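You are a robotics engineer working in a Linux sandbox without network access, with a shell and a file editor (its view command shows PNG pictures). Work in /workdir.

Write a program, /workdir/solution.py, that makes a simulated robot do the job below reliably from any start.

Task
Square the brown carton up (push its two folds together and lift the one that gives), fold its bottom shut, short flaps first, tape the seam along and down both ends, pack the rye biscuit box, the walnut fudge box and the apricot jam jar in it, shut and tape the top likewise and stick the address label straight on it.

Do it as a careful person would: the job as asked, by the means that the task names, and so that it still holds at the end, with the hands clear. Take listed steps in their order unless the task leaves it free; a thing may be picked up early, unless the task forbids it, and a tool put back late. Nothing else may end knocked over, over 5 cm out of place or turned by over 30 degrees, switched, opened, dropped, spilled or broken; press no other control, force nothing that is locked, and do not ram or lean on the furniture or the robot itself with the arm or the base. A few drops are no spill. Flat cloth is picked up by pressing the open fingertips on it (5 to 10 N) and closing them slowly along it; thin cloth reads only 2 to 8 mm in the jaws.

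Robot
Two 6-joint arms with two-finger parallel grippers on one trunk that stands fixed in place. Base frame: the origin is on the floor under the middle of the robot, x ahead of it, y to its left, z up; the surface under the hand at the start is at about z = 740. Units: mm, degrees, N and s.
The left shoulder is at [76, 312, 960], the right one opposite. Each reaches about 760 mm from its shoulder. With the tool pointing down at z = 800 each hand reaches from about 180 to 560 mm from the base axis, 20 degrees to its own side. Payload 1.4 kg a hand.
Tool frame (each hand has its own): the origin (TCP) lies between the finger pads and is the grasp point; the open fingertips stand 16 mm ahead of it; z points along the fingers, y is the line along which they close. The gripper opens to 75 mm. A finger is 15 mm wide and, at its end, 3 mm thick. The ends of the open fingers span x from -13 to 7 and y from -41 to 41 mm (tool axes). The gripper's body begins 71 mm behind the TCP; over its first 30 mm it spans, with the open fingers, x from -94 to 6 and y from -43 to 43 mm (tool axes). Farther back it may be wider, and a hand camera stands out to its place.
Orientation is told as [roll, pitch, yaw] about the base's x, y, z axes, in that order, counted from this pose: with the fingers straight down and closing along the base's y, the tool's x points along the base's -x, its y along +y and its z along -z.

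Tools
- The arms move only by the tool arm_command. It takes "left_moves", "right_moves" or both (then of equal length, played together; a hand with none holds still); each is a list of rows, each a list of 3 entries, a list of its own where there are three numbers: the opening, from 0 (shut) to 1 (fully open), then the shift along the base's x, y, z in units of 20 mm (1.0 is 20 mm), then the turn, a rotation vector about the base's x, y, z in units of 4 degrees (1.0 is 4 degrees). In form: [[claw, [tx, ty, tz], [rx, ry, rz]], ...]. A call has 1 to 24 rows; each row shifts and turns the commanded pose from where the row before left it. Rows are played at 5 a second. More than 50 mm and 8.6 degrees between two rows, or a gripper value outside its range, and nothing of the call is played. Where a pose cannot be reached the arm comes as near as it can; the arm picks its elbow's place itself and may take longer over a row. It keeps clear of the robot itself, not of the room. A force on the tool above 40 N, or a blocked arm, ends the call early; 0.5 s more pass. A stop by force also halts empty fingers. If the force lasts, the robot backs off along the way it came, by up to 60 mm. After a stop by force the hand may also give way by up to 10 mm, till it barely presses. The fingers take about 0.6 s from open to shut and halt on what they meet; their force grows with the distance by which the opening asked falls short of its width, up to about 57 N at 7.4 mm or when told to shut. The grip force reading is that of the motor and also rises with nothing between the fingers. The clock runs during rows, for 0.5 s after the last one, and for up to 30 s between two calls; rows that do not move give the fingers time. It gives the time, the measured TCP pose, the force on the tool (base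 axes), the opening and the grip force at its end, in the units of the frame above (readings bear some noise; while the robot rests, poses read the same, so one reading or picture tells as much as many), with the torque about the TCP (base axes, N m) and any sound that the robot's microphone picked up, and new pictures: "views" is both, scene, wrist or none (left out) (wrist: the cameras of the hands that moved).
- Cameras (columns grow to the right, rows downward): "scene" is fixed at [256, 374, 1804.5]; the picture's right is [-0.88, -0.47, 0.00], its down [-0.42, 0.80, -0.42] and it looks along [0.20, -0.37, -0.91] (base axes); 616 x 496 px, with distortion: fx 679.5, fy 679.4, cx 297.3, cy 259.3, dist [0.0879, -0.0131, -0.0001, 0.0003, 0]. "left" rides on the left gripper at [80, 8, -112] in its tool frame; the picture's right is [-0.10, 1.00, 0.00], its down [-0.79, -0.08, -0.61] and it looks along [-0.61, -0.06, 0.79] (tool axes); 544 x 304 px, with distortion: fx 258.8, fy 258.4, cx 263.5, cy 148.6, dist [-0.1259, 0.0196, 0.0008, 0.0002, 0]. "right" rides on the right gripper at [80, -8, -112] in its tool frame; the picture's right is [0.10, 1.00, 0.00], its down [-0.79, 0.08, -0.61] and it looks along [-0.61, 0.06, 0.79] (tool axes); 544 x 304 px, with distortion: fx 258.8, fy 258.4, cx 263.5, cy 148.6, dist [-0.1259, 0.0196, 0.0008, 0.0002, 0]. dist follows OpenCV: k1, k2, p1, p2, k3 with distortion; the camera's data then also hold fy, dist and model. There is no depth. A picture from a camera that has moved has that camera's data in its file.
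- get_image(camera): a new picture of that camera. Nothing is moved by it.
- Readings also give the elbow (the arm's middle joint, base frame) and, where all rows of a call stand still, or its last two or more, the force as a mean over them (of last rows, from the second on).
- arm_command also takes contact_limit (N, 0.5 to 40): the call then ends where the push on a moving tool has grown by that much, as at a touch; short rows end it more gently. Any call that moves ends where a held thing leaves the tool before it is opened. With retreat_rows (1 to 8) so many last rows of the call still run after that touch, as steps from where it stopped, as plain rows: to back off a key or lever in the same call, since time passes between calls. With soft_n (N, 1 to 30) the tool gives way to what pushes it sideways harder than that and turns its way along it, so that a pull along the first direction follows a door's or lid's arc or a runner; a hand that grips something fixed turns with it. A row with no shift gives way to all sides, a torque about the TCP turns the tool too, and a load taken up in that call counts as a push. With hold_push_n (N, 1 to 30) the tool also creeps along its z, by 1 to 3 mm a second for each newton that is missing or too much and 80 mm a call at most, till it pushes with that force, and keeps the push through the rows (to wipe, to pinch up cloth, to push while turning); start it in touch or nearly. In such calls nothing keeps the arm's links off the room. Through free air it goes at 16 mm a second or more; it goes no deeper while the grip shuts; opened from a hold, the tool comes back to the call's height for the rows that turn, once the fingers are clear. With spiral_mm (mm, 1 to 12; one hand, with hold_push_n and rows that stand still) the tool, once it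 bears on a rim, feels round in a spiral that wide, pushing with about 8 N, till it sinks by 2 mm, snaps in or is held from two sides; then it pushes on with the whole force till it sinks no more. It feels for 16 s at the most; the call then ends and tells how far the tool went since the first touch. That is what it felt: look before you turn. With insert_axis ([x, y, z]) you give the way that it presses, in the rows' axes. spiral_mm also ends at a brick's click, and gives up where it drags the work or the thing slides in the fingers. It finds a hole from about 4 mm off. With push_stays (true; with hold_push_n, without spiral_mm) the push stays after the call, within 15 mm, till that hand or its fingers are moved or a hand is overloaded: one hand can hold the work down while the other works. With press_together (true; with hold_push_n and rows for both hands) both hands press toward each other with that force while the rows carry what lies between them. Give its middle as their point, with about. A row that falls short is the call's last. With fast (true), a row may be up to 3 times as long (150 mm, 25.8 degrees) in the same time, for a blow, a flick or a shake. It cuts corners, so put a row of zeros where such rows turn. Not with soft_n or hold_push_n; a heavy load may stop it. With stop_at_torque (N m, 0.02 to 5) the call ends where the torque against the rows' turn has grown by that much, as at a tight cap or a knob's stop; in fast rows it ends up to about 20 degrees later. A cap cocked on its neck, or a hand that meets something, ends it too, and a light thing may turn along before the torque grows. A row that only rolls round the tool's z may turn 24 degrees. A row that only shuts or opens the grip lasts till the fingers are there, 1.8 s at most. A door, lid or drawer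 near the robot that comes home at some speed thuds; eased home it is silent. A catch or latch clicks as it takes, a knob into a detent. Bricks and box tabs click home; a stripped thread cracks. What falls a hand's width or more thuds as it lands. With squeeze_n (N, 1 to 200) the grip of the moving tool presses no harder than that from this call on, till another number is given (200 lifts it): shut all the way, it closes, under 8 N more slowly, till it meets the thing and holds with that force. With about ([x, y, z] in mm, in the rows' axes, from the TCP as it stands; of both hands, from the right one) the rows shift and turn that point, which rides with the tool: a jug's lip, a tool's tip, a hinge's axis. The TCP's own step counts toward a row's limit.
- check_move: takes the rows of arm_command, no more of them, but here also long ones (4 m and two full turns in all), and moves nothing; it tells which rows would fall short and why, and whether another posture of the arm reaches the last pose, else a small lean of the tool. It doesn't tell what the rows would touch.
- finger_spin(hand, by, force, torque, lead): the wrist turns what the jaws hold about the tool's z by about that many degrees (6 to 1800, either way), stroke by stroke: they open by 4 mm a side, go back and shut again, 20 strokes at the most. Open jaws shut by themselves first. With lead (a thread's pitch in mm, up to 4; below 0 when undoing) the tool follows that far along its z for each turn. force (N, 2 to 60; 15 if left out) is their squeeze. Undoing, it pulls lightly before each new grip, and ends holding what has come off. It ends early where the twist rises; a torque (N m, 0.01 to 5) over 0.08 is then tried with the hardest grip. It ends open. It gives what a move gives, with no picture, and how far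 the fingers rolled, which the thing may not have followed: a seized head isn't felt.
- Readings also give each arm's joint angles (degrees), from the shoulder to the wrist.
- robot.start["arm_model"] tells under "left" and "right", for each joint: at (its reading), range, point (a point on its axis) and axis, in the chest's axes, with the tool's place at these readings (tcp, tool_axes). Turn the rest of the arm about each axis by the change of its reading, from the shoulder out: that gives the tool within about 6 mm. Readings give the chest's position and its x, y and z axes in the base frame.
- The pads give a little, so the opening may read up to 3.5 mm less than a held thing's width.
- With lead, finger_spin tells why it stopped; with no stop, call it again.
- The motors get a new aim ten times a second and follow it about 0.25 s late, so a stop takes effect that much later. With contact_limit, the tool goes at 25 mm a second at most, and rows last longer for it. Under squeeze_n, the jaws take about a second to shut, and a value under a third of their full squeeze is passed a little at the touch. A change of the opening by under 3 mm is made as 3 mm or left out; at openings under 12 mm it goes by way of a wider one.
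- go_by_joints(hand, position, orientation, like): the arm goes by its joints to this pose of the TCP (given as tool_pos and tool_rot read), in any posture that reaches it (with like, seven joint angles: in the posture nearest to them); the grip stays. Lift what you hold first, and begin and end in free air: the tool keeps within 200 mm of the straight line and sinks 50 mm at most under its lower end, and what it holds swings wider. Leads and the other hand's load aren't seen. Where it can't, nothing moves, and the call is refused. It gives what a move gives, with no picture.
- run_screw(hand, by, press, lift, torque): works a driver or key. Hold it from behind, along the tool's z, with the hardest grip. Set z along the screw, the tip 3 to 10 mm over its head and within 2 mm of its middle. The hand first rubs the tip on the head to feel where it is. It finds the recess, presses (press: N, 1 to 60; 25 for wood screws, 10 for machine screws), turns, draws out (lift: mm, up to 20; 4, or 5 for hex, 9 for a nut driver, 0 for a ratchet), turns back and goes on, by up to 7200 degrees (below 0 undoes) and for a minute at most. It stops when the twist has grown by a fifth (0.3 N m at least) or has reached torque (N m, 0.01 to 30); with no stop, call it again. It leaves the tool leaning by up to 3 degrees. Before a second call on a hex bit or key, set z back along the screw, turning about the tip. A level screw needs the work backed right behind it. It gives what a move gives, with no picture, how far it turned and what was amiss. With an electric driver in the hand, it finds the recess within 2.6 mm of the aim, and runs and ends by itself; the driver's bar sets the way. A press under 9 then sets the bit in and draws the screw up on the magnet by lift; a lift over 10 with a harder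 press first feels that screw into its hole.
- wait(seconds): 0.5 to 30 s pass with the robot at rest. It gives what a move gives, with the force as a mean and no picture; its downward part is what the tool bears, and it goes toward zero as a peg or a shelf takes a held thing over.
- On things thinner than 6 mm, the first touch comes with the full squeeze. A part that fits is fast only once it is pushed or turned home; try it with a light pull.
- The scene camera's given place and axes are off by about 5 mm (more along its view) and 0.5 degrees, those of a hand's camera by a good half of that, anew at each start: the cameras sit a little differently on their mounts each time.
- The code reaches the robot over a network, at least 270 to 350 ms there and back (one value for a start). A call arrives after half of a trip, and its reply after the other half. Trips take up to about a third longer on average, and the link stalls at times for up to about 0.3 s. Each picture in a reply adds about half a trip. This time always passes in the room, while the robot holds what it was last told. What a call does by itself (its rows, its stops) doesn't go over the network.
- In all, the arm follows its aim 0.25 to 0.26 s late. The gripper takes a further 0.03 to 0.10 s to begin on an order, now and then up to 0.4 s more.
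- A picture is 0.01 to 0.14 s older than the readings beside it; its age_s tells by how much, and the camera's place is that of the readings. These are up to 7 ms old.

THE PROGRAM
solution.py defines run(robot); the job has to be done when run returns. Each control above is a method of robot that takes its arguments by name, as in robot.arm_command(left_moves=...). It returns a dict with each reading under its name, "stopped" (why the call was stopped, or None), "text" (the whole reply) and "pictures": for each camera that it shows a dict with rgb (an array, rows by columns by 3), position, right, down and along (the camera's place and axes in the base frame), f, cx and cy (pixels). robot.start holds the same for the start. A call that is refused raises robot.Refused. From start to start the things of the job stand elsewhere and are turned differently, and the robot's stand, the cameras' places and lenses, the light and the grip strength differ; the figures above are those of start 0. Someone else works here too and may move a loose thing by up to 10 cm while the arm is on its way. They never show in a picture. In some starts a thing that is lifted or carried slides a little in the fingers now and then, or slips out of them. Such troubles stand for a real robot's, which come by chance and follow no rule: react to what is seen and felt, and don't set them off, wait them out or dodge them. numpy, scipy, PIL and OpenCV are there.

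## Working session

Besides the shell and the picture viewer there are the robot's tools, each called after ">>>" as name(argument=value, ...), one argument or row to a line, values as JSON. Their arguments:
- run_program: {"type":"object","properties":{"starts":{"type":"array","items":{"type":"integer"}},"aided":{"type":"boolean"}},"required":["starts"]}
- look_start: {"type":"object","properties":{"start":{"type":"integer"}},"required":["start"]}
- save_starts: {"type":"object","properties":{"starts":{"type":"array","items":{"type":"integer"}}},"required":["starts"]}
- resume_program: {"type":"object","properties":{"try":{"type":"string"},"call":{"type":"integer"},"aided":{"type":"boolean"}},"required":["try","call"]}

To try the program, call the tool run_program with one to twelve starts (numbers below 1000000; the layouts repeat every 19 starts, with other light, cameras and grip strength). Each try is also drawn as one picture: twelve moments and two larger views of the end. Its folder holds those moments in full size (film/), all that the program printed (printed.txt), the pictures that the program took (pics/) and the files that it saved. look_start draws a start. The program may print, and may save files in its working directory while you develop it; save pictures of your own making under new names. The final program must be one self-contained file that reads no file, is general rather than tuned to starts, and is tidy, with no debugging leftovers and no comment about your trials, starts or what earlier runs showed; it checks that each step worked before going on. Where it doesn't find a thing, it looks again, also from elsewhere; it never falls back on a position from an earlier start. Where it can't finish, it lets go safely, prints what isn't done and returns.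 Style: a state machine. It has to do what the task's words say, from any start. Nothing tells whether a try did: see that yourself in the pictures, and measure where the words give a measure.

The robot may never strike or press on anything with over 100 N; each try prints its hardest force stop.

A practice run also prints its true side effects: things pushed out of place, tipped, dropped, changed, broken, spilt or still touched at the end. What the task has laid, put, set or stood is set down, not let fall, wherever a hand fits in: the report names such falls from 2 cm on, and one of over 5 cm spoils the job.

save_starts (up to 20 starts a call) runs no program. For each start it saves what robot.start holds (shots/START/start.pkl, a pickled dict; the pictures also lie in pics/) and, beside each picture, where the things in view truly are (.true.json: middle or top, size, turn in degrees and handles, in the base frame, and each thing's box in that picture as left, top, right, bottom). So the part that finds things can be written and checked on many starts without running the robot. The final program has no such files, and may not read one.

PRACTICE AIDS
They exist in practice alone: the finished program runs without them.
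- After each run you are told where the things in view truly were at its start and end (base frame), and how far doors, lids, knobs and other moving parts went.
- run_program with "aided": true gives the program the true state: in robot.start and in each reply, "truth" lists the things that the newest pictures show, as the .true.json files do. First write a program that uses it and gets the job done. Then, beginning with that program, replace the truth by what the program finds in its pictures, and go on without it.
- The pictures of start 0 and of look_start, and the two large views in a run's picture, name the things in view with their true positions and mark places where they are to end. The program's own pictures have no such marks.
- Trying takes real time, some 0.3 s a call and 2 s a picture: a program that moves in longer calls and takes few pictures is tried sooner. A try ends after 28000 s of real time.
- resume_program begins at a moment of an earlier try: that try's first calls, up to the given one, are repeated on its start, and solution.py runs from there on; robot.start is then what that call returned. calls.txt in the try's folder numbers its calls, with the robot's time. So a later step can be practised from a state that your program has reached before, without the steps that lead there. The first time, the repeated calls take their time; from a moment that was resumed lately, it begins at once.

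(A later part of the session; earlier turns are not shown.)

```bash
cd /workdir; cat src/c_poses.py; cat dev/stub.py; cat dev/ed.py; ls dev
```

```text
# ---------------------------------------------------------------- how the hands meet the things

LABEL_ASIDE = -38  # from the seam to the middle of the label


def touching(hand, point, R, force, grip=0, tip=None):
    """The pose that puts a point of the fingertips on that point and pushes there."""
    pose = Pose(point - R @ (tip_corner(R, force, grip) if tip is None else tip), R, grip)
    return pushing(hand, pose, (force, point))


def gun_grip(roller, axes, grip=0):
    """The right hand on the handle of the gun, with the hand's camera over the roll."""
    return Pose(roller + axes @ HANDLE, axes @ np.diag([1., -1, -1]) @ rot(Y, 8), grip)


def held_gun(hand):
    """The roller and the axes of the gun in a hand with that pose."""
    axes = hand.R @ gun_grip(np.zeros(3), np.eye(3)).R.T
    return hand.p - axes @ HANDLE, axes


GUN_BALLS = np.array([(x, 33.5, 0, 17) for x in range(-283, -155, 20)] + [(0, 0, z, 14) for z in (-16, 0, 16)]
                     + [(-103.5 + 36 * cos(t), 58.5 + 36 * sin(t), z, 21) for t in range(0, 360, 45) for z in (-10, 10)]
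                     + [(-30, 21, z, 16) for z in (-14, 14)])


def gun_balls():
    """Balls that cover the gun, in the axes of the hand that holds it."""
    grip = gun_grip(np.zeros(3), np.eye(3))
    return [(*((part[:3] - grip.p) @ grip.R), part[3]) for part in GUN_BALLS]


def lying_gun(place, lift=0):
    """The roller and the axes of the gun while it lies at that place."""
    axes = rot(Z, place[2])
    return vec(*place[:2], TABLE + 29 + lift) + axes @ ROLLER, axes


def gun_pinch(place, pitch, lift=0, grip=0):
    """The right hand on the handle the other way round, as it can reach it where the gun first lies."""
    roller, axes = lying_gun(place, lift)
    return Pose(roller + axes @ vec(-225, 33.5, -1), axes @ rot(Y, -pitch) @ DOWN, grip)


def gun_turning(start, end):
    """The places through which the gun goes as it turns about its roll."""
    def roll(yaw):
        return rot(Z, yaw) @ vec(38, 8, 0)

    return [place - roll(place[2]) for place in np.linspace(start + roll(start[2]), end + roll(end[2]), 7)]


def goods_grip(name, place, azimuth, lift=0, grip=1):
    """The left hand on one of the goods, pointing along that azimuth."""
    past, height, dip = (-5, 32, 54) if name == JAR else (GOODS[name][0] / 2 - 15, 28, 80)
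    return Pose(vec(*place[:2], TABLE + height + lift) + heading(azimuth) * past,
                frame(heading(azimuth, dip), y=heading(azimuth + 90)), grip)


class Sleeve:
    """The carton while it lies: u runs from its left fold to the right one, v away from the robot."""

    def __init__(self, x, y, yaw, along=0, tilts=((0, 30), (0, 30))):
        self.u, self.v = heading(yaw), heading(yaw + 90)
        self.origin = vec(x, y, TABLE) + self.v * along
        self.upright = rot(Z, yaw + 90) @ DOWN
        self.pitch = {hand: rot(self.u, pitch) for hand, (pitch, _) in zip(HANDS, tilts)}
        self.lean = {hand: lean for hand, (_, lean) in zip(HANDS, tilts)}
        self.felt, self.floor = {hand: 0 for hand in HANDS}, 0

    def edge(self, hand, R):
        return vec(np.interp(R[2, 0], (-.1, .1), (7, -13)), -3 * SIDE[hand], 16)

    def finger(self, hand, u, z, force=0):
        """The leading edge of a shut hand's fingertips at that place, pushing toward the other hand."""
        side = SIDE[hand]
        R = self.pitch[hand] @ rot(self.v, -side * self.lean[hand]) @ self.upright
        point = self.origin + self.u * (u + self.felt[hand]) + Z * (z + self.floor * (hand == 'left'))
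        return touching(hand, point, R, side * force * self.u, 0, self.edge(hand, R))

    def beside(self, out, heights):
        return {hand: self.finger(hand, u - SIDE[hand] * out, z) for hand, u, z in zip(HANDS, (-101, 251), heights)}

    def squeezed(self, angle, force, heights):
        """Both folds pushed together, where their layers meet, while the right one rises."""
        return {'left': self.finger('left', -101 + .3 * force, heights[0], force),
                'right': self.finger('right', 101 + 150 * cos(angle) - .3 * force,
                                     heights[1] + 150 * sin(angle) - 5 - angle / 12, force)}

    def on_top(self, hand):
        u = -20 if hand == 'left' else 150
        return self.origin + self.u * u + Z * (10 + u / 100)

    def pressing(self, z, forces=None):
        """Both hands on top of the flat carton."""
        return {hand: touching(hand, self.on_top(hand) + Z * z,
                               self.pitch[hand] @ rot(self.v, -SIDE[hand] * 12) @ self.upright,
                               forces[hand] if forces else -.01 * Z) for hand in HANDS}

    def astride(self, angle, shift, press=0, out=0):
        """The right hand's fingers on both sides of the raised fold."""
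        R = rot(self.v, 24) @ self.pitch['right'] @ self.upright
        u = shift + out + 103 + 150 * cos(angle) - min(12 * cos(angle) / sin(angle), 5)
        tip = vec(np.interp(R[2, 0], (-.1, .1), (7, -13)), -22, 16)
        return Pose(self.origin + self.u * u + Z * (150 * sin(angle) - 11 - press) - R @ tip, R, 44 / OPENING)

    def opened(self, angle, shift):
        return {'left': self.finger('left', shift - 102, np.interp(angle, (40, 90), (7, 18)), 2),
                'right': self.astride(angle, shift, np.interp(angle, (40, 80), (8, 0)))}


def upper_hinge(x, y, yaw, angle):
    """The hinge of the lying carton's upper flap on the robot's side."""
    return vec(x, y, TABLE + 1 + 2 * WIDE * sin(angle)) + heading(yaw) * WIDE * cos(angle) - heading(yaw + 90) * 53


def flap_pinch(hinge, azimuth, angle, grip=0, reach=52):
    """The right hand on a flap that leans toward it, at that angle over the level."""
    along = heading(azimuth, angle)
    return Pose(hinge - along * reach, frame(along, x=heading(azimuth - 90)), grip)


def scooping(hinge, azimuth, dip):
    """The right hand's lower finger gets under a level flap; then the fingers shut and bend it up between them."""
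    R = flap_pinch(hinge, azimuth, dip).R

    def tip_at(finger, out, up, gap):
        tip = R[:, 2] * 16 + finger * heading(azimuth, dip - 90) * gap / 2
        return Pose(hinge - heading(azimuth) * out + Z * up - tip, R, gap / OPENING)

    return ([tip_at(-1, out, up, 64) for out, up in ((92, 35), (92, -14), (66, -24))]
            + [tip_at(1, 29, 11, 52), tip_at(1, 33, 3, 40)]
            + [tip_at(1, 36 * cos(t), 36 * sin(t), 39 * sin(dip - t) + 4) for t in np.linspace(0, dip, 5)])


def label_pinch(point, azimuth, dip, gap=0):
    """The tip of the right hand's lower finger at that point, under a label that runs along the azimuth."""
    R = frame(heading(azimuth, dip), x=heading(azimuth - 90)) @ rot(Y, -20)
    return Pose(point - R @ vec(-3, gap / 2, 16), R, gap / OPENING)


def peeling(x, y, yaw, dip):
    """The lower finger gets under the end that juts out of the feeder and lifts it; the upper one shuts on it."""
    bar, azimuth = vec(x, y, TABLE) + rot(Z, yaw) @ (LABEL - Y * 29.5), yaw + 90
    return [label_pinch(bar - heading(azimuth) * out + Z * up, azimuth, dip, gap) for out, up, gap in (
        (55, 5, 40), (32, -14, 40), (10, -22, 40), (9, -6, 28), (8, 4, 16), (6, 9, 0), (0, 50, 0), (0, 110, 0))]


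def crease(angle, reach):
    """The force that holds a flap at that angle."""
    return np.interp(angle, (0, 12, 100), (0, 340, 420)) / reach


class Rim:
    """The upright carton's upper end: s runs along the seam to the near end, o to the left, z up from the hinges."""

    def __init__(self, end, x, y, seam, skew=0):
        self.end, self.seam, self.skew = end, seam, skew
        self.middle, self.axes = vec(x, y, RIM[end]), seam_axes(seam)
        self.a, self.d = self.axes[:, 0], self.axes[:, 1]

    def at(self, s, o, z):
        return self.middle + self.axes @ vec(s, o, z)

    def way(self, s, o, z):
        return self.axes @ vec(s, o, z)

    def flap(self, name, angle, reach, along, gap):
        """A point on the outer face of a flap, and the direction that folds it."""
        across = self.way(sin(self.skew), cos(self.skew), 0)
        sign = 1 if name in ('near', 'left') else -1
        if name in ('near', 'far'):
            hinge, out = self.at(sign * LONG, 0, -4) + across * along, sign * np.cross(Z, across)
        else:
            hinge, out = self.at(along, 0, 0) + sign * WIDE * across, sign * self.d
        normal = out * cos(angle) + Z * sin(angle)
        return hinge + (Z * cos(angle) - out * sin(angle)) * reach + normal * gap, -normal

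    def from_near(self, dip, roll=0):
        return rot(self.a, roll) @ frame(heading(self.seam + 180, dip), y=self.d)

    def from_right(self, dip, roll=0):
        return rot(self.d, roll) @ frame(heading(self.seam - 90, dip), y=self.a)

    def tipped(self, tilt, last_angle, lift=0):
        """The right hand on the left flap while the carton is tilted on the lower edge of its right side."""
        hinge = self.at(0, 154 * sin(tilt) - 181 * cos(tilt) - WIDE, 181 * sin(tilt) + 154 * cos(tilt) - 182 + lift)
        return flap_pinch(hinge, self.seam - 90, np.interp(tilt, (55, 90), (70, last_angle)))

    def spreading(self, out, z, force=0):
        """Both hands inside, bearing outward on the long flaps."""
        left, right, half = self.from_near(58, 18), self.from_right(52), WIDE * cos(self.skew) + out
        along = WIDE * sin(self.skew)
        return {'left': touching('left', self.at(15 + along, half, z), left, self.d * force, 0, vec(-3, 11, -12)),
                'right': touching('right', self.at(15 - along, -half, z), right, -self.d * force, 0, vec(7, 0, -12))}

    def on_near(self, angle, gap=0, effort=1):
        """The left hand's fingertips near the edge of the near flap."""
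        point, way = self.flap('near', angle, 63, 0, gap)
        dip = np.interp(angle, (15, 45, 85), (40, 42, 46) if self.end == 'top' else (22, 32, 44))
        return touching('left', point, self.from_near(dip), way * (crease(angle, 63) * effort + .01))

    def on_creased(self, angle, gap=0):
        """The left hand on the near flap once it is creased, low enough to leave room for the right one."""
        point, way = self.flap('near', angle, 45, 8, gap)
        return touching('left', point, self.from_near(36), way * (6.5 * ramp(angle - 2 * gap, 50, 92) + .01))

    def behind_near(self, gap, z=-18, force=0):
        """The left hand's fingertips behind the near wall, just under its hinge."""
        R = self.from_near(40 if self.end == 'top' else 22)
        return touching('left', self.at(LONG + 2 + gap, 0, z), R, -self.a * (force + .01))

    def on_far(self, angle, reach, along, gap=0, grip=1):
        """The far one of the right hand's open fingers on the far flap."""
        point, way = self.flap('far', angle, reach, along, gap)
        R = self.from_right(np.interp(angle, (0, 40, 90), (42, 50, 67)), np.interp(angle, (0, 60), (12, 20)))
        return touching('right', point, R, way * crease(angle, reach), grip, vec(7, -grip * OPENING / 2, 16))

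    def folding_near(self, angle, gap=0):
        """The left hand folds the near flap; the right one backs the carton up, lower down on the far flap."""
        return {'left': self.on_near(angle, gap), 'right': self.on_far(9 * min(angle / 12, cos(angle)), 50, 0, gap)}

    def folding_far(self, angle, gap=0):
        """The right hand folds the far flap; the left one backs the carton up."""
        return {'left': self.behind_near(gap, force=crease(angle, 60) * cos(angle)),
                'right': self.on_far(angle, 60, np.interp(angle, (45, 90), (0, -32)), gap, .5)}

    def fork(self, z, roll=0, force=0):
        """The right hand's open fingers, one on each short flap."""
        R = self.from_right(70, roll)
        return pushing('right', Pose(self.at(-38.5, -36, z) - R @ vec(7, -38.5, 16), R, 1), (-Z * force, self.at(0, -36, z)))

    def pinch_top(self, angle, grip=0, back=0):
        """The left hand's fingers round the upper edge of the left flap."""
        R = rot(self.a, -angle) @ self.from_near(58)
        return Pose(self.flap('left', angle, 64, 10, 0)[0] - R[:, 2] * back, R, grip)

    def pinch_left(self, angle, grip=0, back=0, lower=3):
        """The left hand's fingers round the near edge of the left flap."""
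        bend = rot(self.a, -angle)
        R = bend @ self.from_near(42 if self.end == 'top' else 22)
        hinge = self.at(88 + WIDE * sin(self.skew), WIDE * cos(self.skew), -lower)
        return Pose(hinge + bend @ Z * 54 - R[:, 2] * back, R, grip)

    def on_left(self, angle, gap=0, force=0, reach=58, along=50):
        """The left hand's fingertips on the left flap, leaning out of the right hand's way."""
        point, way = self.flap('left', angle, reach, along, gap)
        return touching('left', point, frame(self.way(-.7, -.8, -1), x=self.a), way * (force + .01))

    def on_right(self, angle, gap=0, force=None):
        """The right hand's fingertips on the right flap; if no force is given, with the one that creases it."""
        point, way = self.flap('right', angle, 60, np.interp(angle, (20, 45, 70, 90), (45, 30, 8, -5)), gap)
        R = self.from_right(np.interp(angle, (15, 45, 90), (18, 32, 56)), 15)
        force = crease(angle, 60) * np.interp(angle, (50, 90), (1, .7)) if force is None else force
        return touching('right', point, R, way * force, 0, tip_corner(R, way))

    def holding(self, z, force=0, o=0, grip=.8):
        """The left hand's open fingers, one on each long flap."""
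        return touching('left', self.at(80, o, z), self.from_near(52), -Z * force, grip, vec(7, 0, 16))

    def holding_aside(self, gap, force=0):
        """The left hand on the left flap beside the tape."""
        return self.on_left(90, gap, force, 22, 20)

    def taping(self, s, z, lean, along=0, up=0, slip=np.zeros(3)):
        """The gun's roller at that place, its handle leaning toward the near end; slip is in the gun's axes."""
        roller, x = self.at(s, 0, z), -self.a * sin(lean) - Z * cos(lean)
        axes = np.column_stack([x, np.cross(x, self.d), -self.d])
        return pushing('right', gun_grip(roller - axes @ slip, axes),
                       (self.way(along, 0, up), roller), (Z * 4.5, roller + axes @ vec(-120, 45, 0)))

    def on_label(self, s, gap=0, force=0, aside=0):
        """The left hand's fingertips on the label."""
        R = frame(self.way(-.25, -.8, -1), y=self.a)
        return touching('left', self.at(s, LABEL_ASIDE + aside, 2 + gap), R, -Z * (force + .01))

    def dabbing(self, s, aside=0):
        return [self.on_label(s, gap, force, aside) for gap, force in ((12, 0), (0, 2), (0, 8), (0, 8), (12, 0))]

    def between(self, s, z, gap=0, force=0, weight=0):
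        """A fingertip of each hand on the long walls, so that the carton can swing between them."""
        axes = {'left': frame(self.way(-.58, -.66, -.48), y=self.way(0, 1, -.6)),
                'right': frame(self.way(.3, .8, -.5), y=self.a)}
        return {hand: touching(hand, self.at(s, SIDE[hand] * (WIDE + 2 + gap), z - self.middle[2]), R,
                               -SIDE[hand] * self.d * force + Z * weight, 0, tip_corner(R, -SIDE[hand] * self.d))
                for hand, R in axes.items()}

    def inside(self, s, o, z, dip, tilt=0):
        """The left hand over or in the carton, leaning so that its fingers point to the left."""
        return Pose(self.at(s, o, z - self.middle[2]), self.from_near(dip, -tilt))
import sys; sys.path.insert(0,'/workdir/dev')
from harness import *
def run(robot): Dev(robot,spy=('tape',)).run(most=70,troubles=4)
def sub(f,a,b,n=1):
    f='/workdir/src/'+{'a':'a_arms','b':'b_eyes','c':'c_poses','d':'d_job'}[f]+'.py'; s=open(f).read(); assert s.count(a)>=1,(f,a); open(f,'w').write(s.replace(a,b,n))
def between(f,a,b,new):
    f='/workdir/src/'+{'a':'a_arms','b':'b_eyes','c':'c_poses','d':'d_job'}[f]+'.py'; s=open(f).read(); i=s.index(a); k=s.index(b,i) if b else len(s); open(f,'w').write(s[:i]+new+s[k:])
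__pycache__
cal1.py
cal2.py
cal3.py
cam.py
camerr.py
col.py
colr.py
crop.py
dr.sh
dry.py
e.py
ed.py
fake.py
film.py
fitk.py
flap.py
fold.py
gs.py
gun.py
harness.py
kin.py
lay.pkl
lay.py
layouts.py
lib.py
mklay.py
p.py
pinch.py
plan.py
probe.py
ro.py
see.py
sheet.py
sq.py
srch.py
stub.py
t.py
t1.py
tab.py
tab2.py
turn.py
x1.py
x2.py
x3.py
x4.py
x_fold.py
y1.py
y10.py
y11.py
y12.py
y13.py
y14.py
y2.py
y3.py
y4.py
y5.py
y6.py
y7.py
y8.py
y9.py
z.py
```

```bash
cd /workdir; cat src/b_eyes.py
```

```text
# ---------------------------------------------------------------- the cameras

# How much a pixel looks like each stuff, from its lightness, red over blue and purple over green,
# all as logarithms and counted from the table's.
STUFFS = {
    'card': lambda l, r, p: (ramp(r, .14, .28) * ramp(r, 1.25, 1) * ramp(p, -.42, -.26) * ramp(p, .45, .25)
                             * ramp(l, -2.4, -1.9)),
    'blue': lambda l, r, p: ramp(r, -.13, -.3) * ramp(l, -1.9, -1.5),
    'yellow': lambda l, r, p: ramp(r, .3, .55) * ramp(p, -.2, -.36),
    'gold': lambda l, r, p: ramp(r, .12, .3) * ramp(p, .1, -.05),
    'roll': lambda l, r, p: ramp(r, .45, .7) * ramp(p, .55, .3),
    'red': lambda l, r, p: ramp(r, .25, .45) * ramp(p, .25, .45),
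    'dark': lambda l, r, p: ramp(l, -.35, -.6) * ramp(r, .12, 0),
    'white': lambda l, r, p: ramp(l, -.35, 0) * ramp(r, .22, .1),
}
EDGES = [(k, np.roll([0, i, j], k)) for k in range(3) for i in (1, -1) for j in (1, -1)]
FINGERTIPS = np.array([[7, 38.8, 16], [7, -38.8, 16]])
PLAN_STEP, PLAN_CORNER, PLAN_SHAPE = 4, vec(100, -760), (200, 380)


class View:
    """A picture, its camera, and the arms' readings when it was taken."""

    def __init__(self, camera, picture, readings, load=0):
        self.camera, self.readings = camera, readings
        self.play = (.5, .02) if camera == 'scene' else vec(.8, .25) * max(1, load / 3.5 - 1)
        self.told = Pose(vec(*picture['position']), np.column_stack([picture[k] for k in ('right', 'down', 'along')]))
        self.eye, self.R = self.told[:2]
        self.K = np.array([[picture['f'], 0, picture['cx']],
                           [0, picture.get('fy', picture['f']), picture['cy']], [0, 0, 1.]])
        self.dist = vec(*picture.get('dist', [0] * 5))
        self.rgb = np.asarray(picture['rgb'])
        self.hands, self.hidden, self.maps = readings, [], {}
        self.smooth = cv2.GaussianBlur(self.rgb.astype(np.float32), (0, 0), .8) + 6
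        red, green, blue = np.moveaxis(np.log(self.smooth), -1, 0)
        colour = np.stack([np.log(self.smooth.mean(2)), red - blue, red + blue - 2 * green], -1)
        self.colour = (colour - self.table_colour(colour)).astype(np.float32)

    def table_colour(self, colour):
        grid = np.mgrid[200:700:8, -600:600:8].reshape(2, -1).T
        uv = self.project(np.column_stack([grid, np.full(len(grid), TABLE)]))
        uv = uv[self.inside(uv)].astype(int)
        seen = colour[uv[:, 1], uv[:, 0]] if len(uv) > 300 else colour.reshape(-1, 3)
        light = seen[seen[:, 0] > np.percentile(seen[:, 0], 90) - .6]
        if (light[:, 0] < 5.52).mean() > .1:
            light = light[light[:, 0] < 5.52]
        return np.median(light[light[:, 1] < np.percentile(light[:, 1], 12) + .2], 0)

    def inside(self, uv, border=1):
        return ((uv > border) & (uv < vec(*self.rgb.shape[1::-1]) - 1 - border)).all(-1)

    def project(self, points):
        local = (points - self.eye) @ self.R
        x, y = np.moveaxis(local[..., :2] / np.maximum(local[..., 2:], 1e-3), -1, 0)
        k1, k2, p1, p2, k3 = self.dist
        r = np.minimum(x * x + y * y, 3)
        bent = np.stack([x * k + 2 * p1 * x * y + p2 * (r + 2 * x * x),
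                         y * k + 2 * p2 * x * y + p1 * (r + 2 * y * y)], -1)
        return np.where((r < 3)[..., None], bent * np.diag(self.K)[:2] + self.K[:2, 2], -1e4)

    def rays(self, uv):
        flat = cv2.undistortPointsIter(uv.reshape(-1, 1, 2), self.K, self.dist, None, None, (3, 20, 1e-7))
        rays = np.column_stack([flat.reshape(-1, 2), np.ones(len(flat))]) @ self.R.T
        return rays / norm(rays)[:, None]

    def like(self, stuff):
        if stuff not in self.maps:
            self.maps[stuff] = STUFFS[stuff](*np.moveaxis(self.colour, -1, 0)).astype(np.float32)
        return self.maps[stuff]

    @staticmethod
    def sample(image, uv):
        uv = uv.astype(np.float32)
        return cv2.remap(image, uv[..., 0], uv[..., 1], cv2.INTER_LINEAR, borderMode=cv2.BORDER_REPLICATE)

    def share(self, stuff, points):
        """How much the picture looks like that stuff at the points, as a mean over each row of them."""
        return self.sample(self.like(stuff), self.project(points)).mean(-1)

    def uncovered(self, blocks):
        """1 where the picture shows none of the blocks."""
        mask = np.ones(self.rgb.shape[:2], np.uint8)
        signs = np.array([(i, j, k) for i in (1, -1) for j in (1, -1) for k in (1, -1)])
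        for b in blocks:
            local = (b.mid + (signs * b.half) @ b.axes.T - self.eye) @ self.R
            if local[:, 2].max() > 15:
                uv = local[:, :2] / np.maximum(local[:, 2:], 15) * np.diag(self.K)[:2] + self.K[:2, 2]
                cv2.fillConvexPoly(mask, cv2.convexHull(uv.astype(np.int32)), 0)
        return mask.astype(np.float32)

    def plan(self, image, height, covers=()):
        """The image as seen from straight above at that height, and where it is valid."""
        grid = np.moveaxis(np.indices(PLAN_SHAPE), 0, -1) * PLAN_STEP + PLAN_CORNER
        uv = self.project(np.dstack([grid, np.full(PLAN_SHAPE, height)]))
        valid = self.inside(uv) * self.sample(self.uncovered(self.hidden + list(covers)), uv)
        return self.sample(image, uv), valid.astype(np.float32)

    def cast(self, rays, blocks):
        """The first block that each ray meets (-1 for none), how far off it is and its normal there."""
        mid, axes, half = stacked(blocks)
        origin = np.einsum('bi,bij->bj', self.eye - mid, axes)
        way = (rays @ axes.transpose(1, 0, 2).reshape(3, -1)).reshape(len(rays), -1, 3)
        way = np.where(np.abs(way) < 1e-9, 1e-9, way)
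        near, far = -origin / way - half / np.abs(way), -origin / way + half / np.abs(way)
        depth = near.max(2)
        depth = np.where((depth < far.min(2)) & (depth > 0), depth, 1e9)
        first, each = depth.argmin(1), np.arange(len(rays))
        normal = axes[first, :, near[each, first].argmax(1)]
        return np.where(depth[each, first] < 1e9, first, -1), depth[each, first], normal

    def outline(self, blocks):
        """Samples on the edges that show: their block, place on it, outward normal and the stuff behind."""
        samples = []
        for i, b in enumerate(blocks):
            scale = self.K[0, 0] / max(norm(b.mid - self.eye), 60)
            for k, middle in EDGES if b.stuff in STUFFS else ():
                count = min(int(2 * b.half[k] * scale / 7 + .5), 24)
                samples += [(i, k, *(middle + np.eye(3)[k] * ((2 * j + 1) / count - 1))) for j in range(count)]
        samples = np.array(samples).reshape(-1, 5)
        owner, along, place = samples[:, 0].astype(int), samples[:, 1].astype(int), samples[:, 2:]
        points = points_on(blocks, owner, place)
        uv, depth = self.project(points), norm(points - self.eye)
        tangent = self.project(points + stacked(blocks)[1][owner, :, along]) - uv
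        keep = self.inside(uv, 3) & (norm(tangent) * depth / self.K[0, 0] > .3)
        owner, place, uv, depth, tangent = (a[keep] for a in (owner, place, uv, depth, tangent))
        if not len(owner):
            return owner, place, uv, owner
        normal = tangent[:, ::-1] * (1, -1) / norm(tangent)[:, None]
        everything = blocks + self.hidden
        (a, depth_a, face_a), (b, depth_b, face_b) = (
            self.cast(self.rays(uv + s * .25 * normal), everything) for s in (-1, 1))
        flip = depth_b < depth_a
        normal[flip] *= -1
        a, b = np.where(flip, b, a), np.where(flip, a, b)
        stuffs = np.array([each.stuff for each in everything] + [''])
        mine = ((a == owner) | (b == owner)) & (np.abs(np.minimum(depth_a, depth_b) - depth) < 4)
        shows = (np.abs(depth_a - depth_b) > 3) | (np.abs((face_a * face_b).sum(1)) < .8) | (stuffs[a] != stuffs[b])
        keep = mine & shows & (stuffs[a] == stuffs[owner])
        return owner[keep], place[keep], normal[keep], stuffs[b][keep]

    def evidence(self, uv, normal, inner, outer, reach):
        """For each sample and half pixel along its normal: how much an edge of its kind shows there."""
        steps = np.arange(-reach - 3, reach + 3.1, .5)[None, :, None]
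        tangent = normal[:, ::-1] * (1, -1)
        lines = [uv[:, None] + steps * normal[:, None] + k * tangent[:, None] for k in (-2, 0, 2)]

        def read(image):
            return sum(self.sample(image, line) for line in lines) / 3

        rgb = read(self.smooth)
        change = rgb[:, 8:-4] - rgb[:, 4:-8]
        red, green, blue = np.moveaxis(2 * change / (rgb[:, 8:-4] + rgb[:, 4:-8]), -1, 0)
        slope = np.sqrt((red + green + blue) ** 2 / 9 + 1.5 * (red - blue) ** 2 + .7 * (red + blue - 2 * green) ** 2)
        steep = norm(change)
        peak = ramp(steep / (cv2.dilate(steep, np.ones((1, 7), np.uint8)) + 1e-6), .75, 1)
        edge = peak * slope ** 2 / (slope ** 2 + .11 ** 2)
        for stuff in set(inner):
            like = read(self.like(stuff))
            within, beyond = np.maximum(like[:, 1:-11], like[:, 3:-9]), like[:, 12:]
            fits = np.where((outer == stuff)[:, None], .6 * np.maximum(beyond, .4), 1 - .8 * beyond)
            edge = np.where((inner == stuff)[:, None], edge * within * fits, edge)
        return edge * self.inside(lines[1][:, 6:-6], 2)


def points_on(blocks, owner, place):
    mid, axes, half = stacked(blocks)
    return mid[owner] + np.einsum('nij,nj->ni', axes[owner], place * half[owner])


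def fit_edges(view, model, mean, cov, random):
    """Fits the edges of model(x) to the picture, from many starts and from coarse to fine.

    Gives x, its covariance, and for each edge sample its block and whether it was found.
    """
    root, size = np.linalg.cholesky(cov), len(mean)
    best = np.zeros(size)
    for stage in range(3):
        x = mean + root @ best
        blocks = model(x)
        owner, place, normal, outer = view.outline(blocks)
        if not len(owner):
            return mean, cov, owner, owner > 0
        uv = view.project(points_on(blocks, owner, place))
        nudged = [view.project(points_on(model(x + .01 * column), owner, place)) for column in root.T]
        slopes = np.clip(np.column_stack([((near - uv) * normal).sum(1) * 100 for near in nudged]), -99, 99)
        spread = np.percentile(norm(slopes), 80)
        reach = int(np.clip(spread * .6 / stage, 5, 14) if stage else np.clip(2.5 * spread, 6, 60))
        edge = view.evidence(uv, normal, np.array([b.stuff for b in blocks])[owner], outer, reach)
        steps, each = np.arange(-reach, reach + .1, .5), np.arange(len(owner))
        tries = best + np.vstack([np.zeros(size), random.normal(size=(40, size)) * (.2 / stage if stage else 1)])

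        def under(table, shifts):
            column = np.clip(np.rint((shifts + reach) * 2).astype(int), 0, len(steps) - 1)
            return table[each, column] * (np.abs(shifts) <= reach)

        for blur in [s for s in (9, 6, 4, 4, 2.5, 2.5, 1.6, 1.6, 1, 1, 1) if s <= reach / 2.5]:
            mass, moment = (gaussian_filter1d(e, 2 * blur, mode='constant') * blur * 2.1 for e in (edge, edge * steps))
            shifts = (tries - best) @ slopes.T
            near = under(mass, shifts)
            weight = near / (near + .3) / (2.5 * max(blur / 2, 1)) ** 2
            information = (slopes.T * weight[:, None]) @ slopes + np.eye(size)
            pull = (weight * (under(moment / (mass + 1e-6), shifts) - shifts)) @ slopes - tries
            tries = tries + np.linalg.solve(information, pull[..., None])[..., 0]
        near = under(mass, (tries - best) @ slopes.T)
        winner = np.argmax(np.log(np.minimum(near, 1) + .3).sum(1) / 3 - (tries ** 2).sum(1) / 2)
        best = tries[winner]
    return mean + root @ best, root @ np.linalg.inv(information[winner]) @ root.T, owner, near[winner] > .3


def looking(hand, eye, target, roll):
    """The tool pose that puts the hand's camera at eye and shows the target just past the fingertips."""
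    side = SIDE[hand]
    camera = frame(vec(-.43, -.04 * side, .93), x=vec(-.1 * side, 1, 0))
    along = unit(target - eye)
    R = rot(along, roll) @ frame(along, x=np.cross(along, Z + .01 * X)) @ camera.T
    return Pose(eye - R @ vec(80, 8 * side, -112), R)


# ---------------------------------------------------------------- what is in the room

LONG, WIDE, FLAP = 101., 77., 75.  # from the carton's middle to its hinges; the flaps' length
RIM = {'bottom': 922., 'top': 848.}  # height of the long hinges with that end up
GOODS = {'rye biscuit box': (115, 55, 40), 'walnut fudge box': (105, 52, 36), 'apricot jam jar': (54, 54, 50)}
RYE, FUDGE, JAR = GOODS
COLOURS = {RYE: 'blue', FUDGE: 'yellow', JAR: 'yellow'}
ROLLER = vec(141.5, -50.5, 0)  # from the middle of the gun
HANDLE = vec(-175, 33.5, -5)  # where the hand holds the gun, from the roller
GUN = drum((38, 8, 2), 54, 49, 'roll') + [block((-83, -17, 0), (138, 21, 28), 'red')]
LABEL = vec(0, -30, 75)  # from the foot of the feeder
LEAFLET = [block((0, 76, 128), (450, 40, 305), 'white', rot(X, -27)), block((0, 115, 30), (430, 160, 60), 'white')]


def standing(blocks):
    return lambda x, y, yaw: moved(blocks, vec(x, y, TABLE), rot(Z, yaw))


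def carton(skew, upper, lower):
    """Walls and flaps about the carton's middle, in the axes: near end, left side, up.

    The flaps come in the order near, far, left, right; None leaves them out.
    """
    across = vec(sin(skew), cos(skew), 0)
    blocks = []
    walls = ((X * LONG, across * WIDE, 4), (-X * LONG, across * WIDE, 4),
             (across * WIDE, X * LONG, 0), (-across * WIDE, X * LONG, 0))
    for i, (mid, half, lower_by) in enumerate(walls):
        out = np.cross(unit(half), Z)
        out *= np.sign(out @ mid)
        height = 53 - lower_by
        blocks.append(sheet(mid - half - Z * height, 2 * half, Z * 2 * height))
        for up, angles in ((Z, upper), (-Z, lower)):
            if angles is not None:
                along = half - unit(half) * 2
                blocks.append(sheet(mid - along + up * height, 2 * along,
                                    FLAP * (up * cos(angles[i]) - out * sin(angles[i]))))
    return blocks


def flat_carton():
    blocks = []
    for mid, height, tilt, length, width in ((0, 1.8, 0, 202, 106), (175, 4.3, 2, 152, 98),
                                             (-24.5, 8, 2, 152, 98), (149, 10.8, 0, 202, 106)):
        for size in ((length, width, 3.5), (length - 6, width + 2 * FLAP + 1.5, 3.5)):
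            blocks.append(block((mid, 0, height), size, 'card', rot(Y, -tilt)))
    return blocks


def seam_axes(seam):
    return np.column_stack([heading(seam), heading(seam - 90), Z])


def lying_carton(x, y, yaw, angle, flap):
    axes = np.column_stack([heading(yaw + 180), Z, heading(yaw - 90)])
    middle = vec(x, y, TABLE + 1) + axes @ vec(-cos(angle), sin(angle), 0) * WIDE
    return moved(carton(angle - 90, (0, 0, flap, 0), (0, 0, 0, 0)), middle, axes)


def upright_carton(end):
    legs = (0, 0, 0, 0) if end == 'bottom' else None
    return lambda x, y, seam, skew, *flaps: moved(
        carton(skew, flaps, legs), vec(x, y, RIM[end] - 53), seam_axes(seam))


MODELS = {
    'flat carton': standing(flat_carton()),
    'lying carton': lying_carton,
    'bottom': upright_carton('bottom'),
    'top': upright_carton('top'),
    RYE: standing([block((0, 0, 19.7), (113.5, 53.5, 39.4), 'blue')]),
    FUDGE: standing([block((0, 0, 17.7), (103.5, 50.5, 35.4), 'yellow')]),
    JAR: standing(drum((0, 0, 44.5), 25.5, 10, 'gold') + drum((0, 0, 19), 24.5, 38, 'other')),
    'feeder': standing([block((0, 4, 37), (119, 109, 74), 'dark'), block(LABEL, (70, 105, .4), 'white')]),
    'label': lambda x, y, z, azimuth, dip: [block(vec(x, y, z) - heading(azimuth, dip) * 52.5, (70, .4, 105), 'white',
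                                                  frame(heading(azimuth, dip), x=heading(azimuth - 90)))],
    'gun': standing(moved(GUN, Z * 29, np.eye(3))),
}
# For the search from above: the least score, the turns to try, and patches
# (stuff, height, middle, size, weight of the rim round it).
PATTERNS = {
    'flat carton': (.5, range(-140, -39, 5), [('card', 10, (75, 0), (350, 256), 1)]),
    'leaflet': (.52, range(-126, -53, 3), [('card', 42, (102, 21), (88, 58), 1), ('card', 46, (-98, 24), (84, 58), 1),
                                           ('card', 130, (-45, 66), (80, 56), .5)]),
    'feeder': (.38, range(-140, -39, 10), [('dark', 65, (0, 4), (120, 110), .5), ('white', 75, (0, -20), (64, 80), 1)]),
    'gun': (.38, range(-60, 91, 6), [('roll', 45, (38, 8), (96, 96), .5), ('red', 56, (38, 8), (52, 52), .5),
                                     ('red', 35, (-83, -17), (139, 24), .5)]),
    RYE: (.36, range(-180, 0, 10), [('blue', 30, (30, 0), (58, 60), .3), ('blue', 30, (-30, 0), (58, 60), .3),
                                    ('white', 40, (0, 0), (90, 36), .3)]),
    FUDGE: (.3, range(-180, 0, 10), [('yellow', 28, (27, 0), (54, 57), .3), ('yellow', 28, (-27, 0), (54, 57), .3),
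                                     ('white', 36, (0, 0), (82, 34), .3)]),
    JAR: (.45, [0], [('gold', 48, (0, 0), (46, 46), 1.5), ('yellow', 48, (0, 0), (42, 42), 1.5)]),
}



def search(view, name, covers=()):
    """The places at which the picture looks most like that thing, best first."""
    least, yaws, patches = PATTERNS[name]
    plans = [view.plan(view.like(stuff), TABLE + height, covers) for stuff, height, *_ in patches]
    half = int(max(norm(np.abs(mid) + vec(*size) / 2) for *_, mid, size, _ in patches) / PLAN_STEP) + 8
    grid = np.moveaxis(np.mgrid[-half:half + 1, -half:half + 1], 0, -1) * PLAN_STEP
    scores = []
    for yaw in yaws:
        score = 1
        for (like, valid), (*_, mid, size, rim_weight) in zip(plans, patches):
            out = (np.abs(grid @ rot(Z, yaw)[:2, :2] - mid) - vec(*size) / 2).max(-1)
            within, rim = out < 0, (out > 5) & (out < 20)
            kernel = within / within.sum() - rim_weight * rim / rim.sum()
            match = cv2.filter2D(like * valid, -1, kernel.astype(np.float32), borderType=cv2.BORDER_CONSTANT)
            score = score * np.maximum(match, 0) ** (1 / len(patches))
        scores.append(score)
    best, which = np.max(scores, 0), np.argmax(scores, 0)
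    places = []
    for _ in range(3):
        i, j = np.unravel_index(best.argmax(), best.shape)
        if best[i, j] > least:
            places.append(vec(*(PLAN_CORNER + vec(i, j) * PLAN_STEP), yaws[which[i, j]]))
        cv2.circle(best, (int(j), int(i)), 14, 0, -1)
    return places


def search_outline(view, model, state, covers):
    """The state, shifted and turned to where the model's outline covers the most card."""
    height = np.mean([b.mid[2] for b in model(*state)])
    like, valid = view.plan(view.like('card'), height, covers)
    here = np.rint((state[:2] - PLAN_CORNER) / PLAN_STEP).astype(int)
    best = (0, state)
    for by in range(-32, 33, 8):
        turned = state + by * np.eye(len(state))[2]
        within = 1 - view.plan(view.uncovered(model(*turned)), height)[0]
        within = cv2.getRectSubPix(within, (161, 161), (float(here[1]), float(here[0])))
        kernel = within - .5 * cv2.dilate(within, np.ones((11, 11)))
        match = cv2.filter2D((2 * like - 1) * valid, -1, kernel, borderType=cv2.BORDER_CONSTANT)
        match = cv2.getRectSubPix(match, (65, 65), (float(here[1]), float(here[0]))) * (1 - abs(by) / 800)
        if match.max() > best[0]:
            turned[:2] += (vec(*np.unravel_index(match.argmax(), match.shape)) - 32) * PLAN_STEP
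            best = (match.max(), turned)
    return best[1]


class World:
    """One Gaussian belief about the errors of the cameras and joints and about where the things are."""

    def __init__(self, arms):
        self.arms = arms
        self.random = np.random.default_rng(0)
        self.mean, self.cov, self.slots = np.zeros(0), np.zeros((0, 0)), {}
        self.things, self.fixed = [], []
        self.put('scene', np.zeros(6), (5, 5, 8, .5, .5, .5))
        for hand in HANDS:
            self.put(hand, (0, .6, -.7, 1.2, 0, 0), (1, .35, .5, 1, 1.6, 3.5))
            self.put(hand + ' camera', np.zeros(6), (2.5, 2.5, 4, .3, .3, .3))

    def __getitem__(self, name):
        return self.mean[self.slots[name]]

    def spread(self, name):
        return np.sqrt(np.diag(self.cov)[self.slots[name]])

    def put(self, name, value, spread):
        if name not in self.slots:
            self.slots[name] = np.arange(len(value)) + len(self.mean)
            self.mean, self.cov = np.pad(self.mean, (0, len(value))), np.pad(self.cov, (0, len(value)))
        slot = self.slots[name]
        self.mean[slot] = value
        self.cov[slot, :] = self.cov[:, slot] = 0
        self.cov[slot, slot] = np.square(spread)
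        if name in MODELS and name not in self.things:
            self.things.append(name)

    def loosen(self, name, spread):
        slot = self.slots[name]
        self.cov[slot, slot] += np.square(spread)

    def forget(self, *names):
        self.things = [name for name in self.things if name not in names]

    def blocks(self, *but):
        return self.fixed + [b for name in self.things if name not in but for b in MODELS[name](*self[name])]

    def shoot(self, camera):
        picture = self.arms.robot.get_image(camera=camera)['pictures'][camera]
        load = norm(self.arms.force(camera)) if camera in HANDS else 0
        return View(camera, picture, {hand: self.arms.reading(hand) for hand in HANDS}, load)

    def aim(self, view):
        """Sets the view's camera right; gives how its shift and turn depend on the belief."""
        camera, slopes = view.camera, np.zeros((6, len(self.mean)))
        view.hands = {hand: offset_pose(hand, reading, self[hand])._replace(grip=reading.grip)
                      for hand, reading in view.readings.items()}
        view.hidden = [b for hand in HANDS if hand != camera for b in arm_blocks(hand, view.hands[hand], 14)]
        view.eye, view.R = view.told[:2]
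        mount = camera
        if camera in HANDS:
            mount, read, true = camera + ' camera', view.readings[camera], view.hands[camera]
            change = true.R @ read.R.T
            view.eye, view.R = true.p + change @ (view.eye - read.p), change @ view.R
            view.hidden += arm_blocks(camera, true, 6)[:11]
            points, axes = (part[0] for part in chain(camera, solve(camera, true.p, true.R)[0])[2:])
            slopes[:, self.slots[camera]] = np.vstack([np.radians(np.cross(axes, view.eye - points)).T, axes.T])
        slopes[:, self.slots[mount]] = np.kron(np.eye(2), view.R)
        view.eye, view.R = view.eye + view.R @ self[mount][:3], view.R @ turn(self[mount][3:])
        return slopes

    def update(self, slopes, cov, change, cov_after):
        gain = self.cov @ slopes.T @ np.linalg.inv(cov)
        self.mean = self.mean + gain @ change
        self.cov = self.cov - gain @ (cov - cov_after) @ gain.T

    def observe(self, view, names, trial=False):
        """Refines the belief by the things' edges; gives for each how many were found, and of how many."""
        slopes = np.vstack([self.aim(view)] + [np.eye(len(self.mean))[self.slots[name]] for name in names])
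        view.hidden += self.blocks(*names)
        mean = np.concatenate([np.zeros(6)] + [self[name] for name in names])
        cov = slopes @ self.cov @ slopes.T + np.diag(np.r_[np.repeat(view.play, 3) ** 2, np.full(len(mean) - 6, 1e-6)])
        cuts = np.cumsum([6] + [len(self.slots[name]) for name in names])

        def parts(x):
            return [MODELS[name](*x[a:b]) for name, a, b in zip(names, cuts, cuts[1:])]

        def seen(x):
            back = turn(-x[3:6])
            return moved(sum(parts(x), []), view.eye - back @ (view.eye + x[:3]), back)

        x, cov_after, owner, found = fit_edges(view, seen, mean, cov, self.random)
        if not trial:
            self.update(slopes, cov, x - mean, cov_after)
            view.eye, view.R = view.eye + x[:3], turn(x[3:6]) @ view.R
        whose = np.repeat(np.arange(len(names)), [len(part) for part in parts(x)])[owner]
        return {name: (int(found[whose == i].sum()), int((whose == i).sum())) for i, name in enumerate(names)}

    def locate(self, view, name, spread=(10, 10, 6)):
        """Looks for a thing where it was and wherever it seems to be; tells whether it was found."""
        self.aim(view)
        known = name in self.things
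        before = (self.mean.copy(), self.cov.copy())
        places = [self[name]] if known else []
        if name in PATTERNS:
            places += search(view, name, self.blocks(name))
        else:
            places.append(search_outline(view, MODELS[name], self[name], self.blocks(name)))
        best = (4, None)
        for place in places:
            self.put(name, place, spread)
            found, count = self.observe(view, [name], trial=True)[name]
            if found > .3 * count and found > best[0] * 1.1:
                best = (found, place)
        if best[1] is not None:
            self.put(name, best[1], spread)
            self.observe(view, [name])
        elif known:
            self.mean, self.cov = before
        else:
            self.forget(name)
        return best[1] is not None

    def touch_table(self, hand):
        """Refines the belief by the fact that the hand's lowest fingertip is on the table."""
        reading = self.arms.reading(hand)
        q = solve(hand, reading.p, reading.R)[0] + self[hand]
        p, R, points, axes = (part[0] for part in chain(hand, q))
        tip = p + R @ tip_corner(R, -Z, reading.grip)
        slopes = np.zeros((1, len(self.mean)))
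        slopes[0, self.slots[hand]] = np.radians(np.cross(axes, tip - points)[:, 2])
        flex = .07 * self.arms.force(hand)[2]
        self.update(slopes, slopes @ self.cov @ slopes.T + .2, vec(TABLE - tip[2] - flex), np.zeros((1, 1)))

    def measure_fingertips(self, hand, views):
        """Finds how the camera sits on the hand from where the open fingertips show."""
        view, slot = views[0], self.slots[hand + ' camera']
        lightest = np.max([v.colour[..., 0] for v in views], 0)
        for tip in FINGERTIPS:
            slopes = self.aim(view)
            slopes[:, self.slots[hand]] = 0
            point = view.hands[hand].p + view.hands[hand].R @ tip
            uv = view.project(point)
            u, v = np.rint(uv).astype(int) - 16
            window = np.exp(lightest[v:v + 32, u:u + 32])
            low, high = np.percentile(window, (3, 70))
            dark = window < (low + high) / 2
            rows = np.nonzero(dark.sum(1) >= 2)[0]
            if high < 1.6 * low or not 0 < rows[0] < 28:
                continue
            shown = vec(u + np.nonzero(dark[rows[0] + 1])[0].mean(), v + rows[0])
            motions = np.vstack([-np.eye(3), -np.radians(np.cross(np.eye(3), point - view.eye))])
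            slopes = (view.project(point + motions) - uv).T @ slopes
            cov = slopes @ self.cov @ slopes.T + .7 * np.eye(2)
            self.update(slopes, cov, shown - uv, np.zeros((2, 2)))

    def settle(self):
        """Hands the joints' offsets to the arms, and takes the cameras as known from now on."""
        for name in ['scene', *HANDS, *(hand + ' camera' for hand in HANDS)]:
            self.put(name, self[name], 1e-3)
        self.arms.offsets = {hand: self[hand] for hand in HANDS}
```

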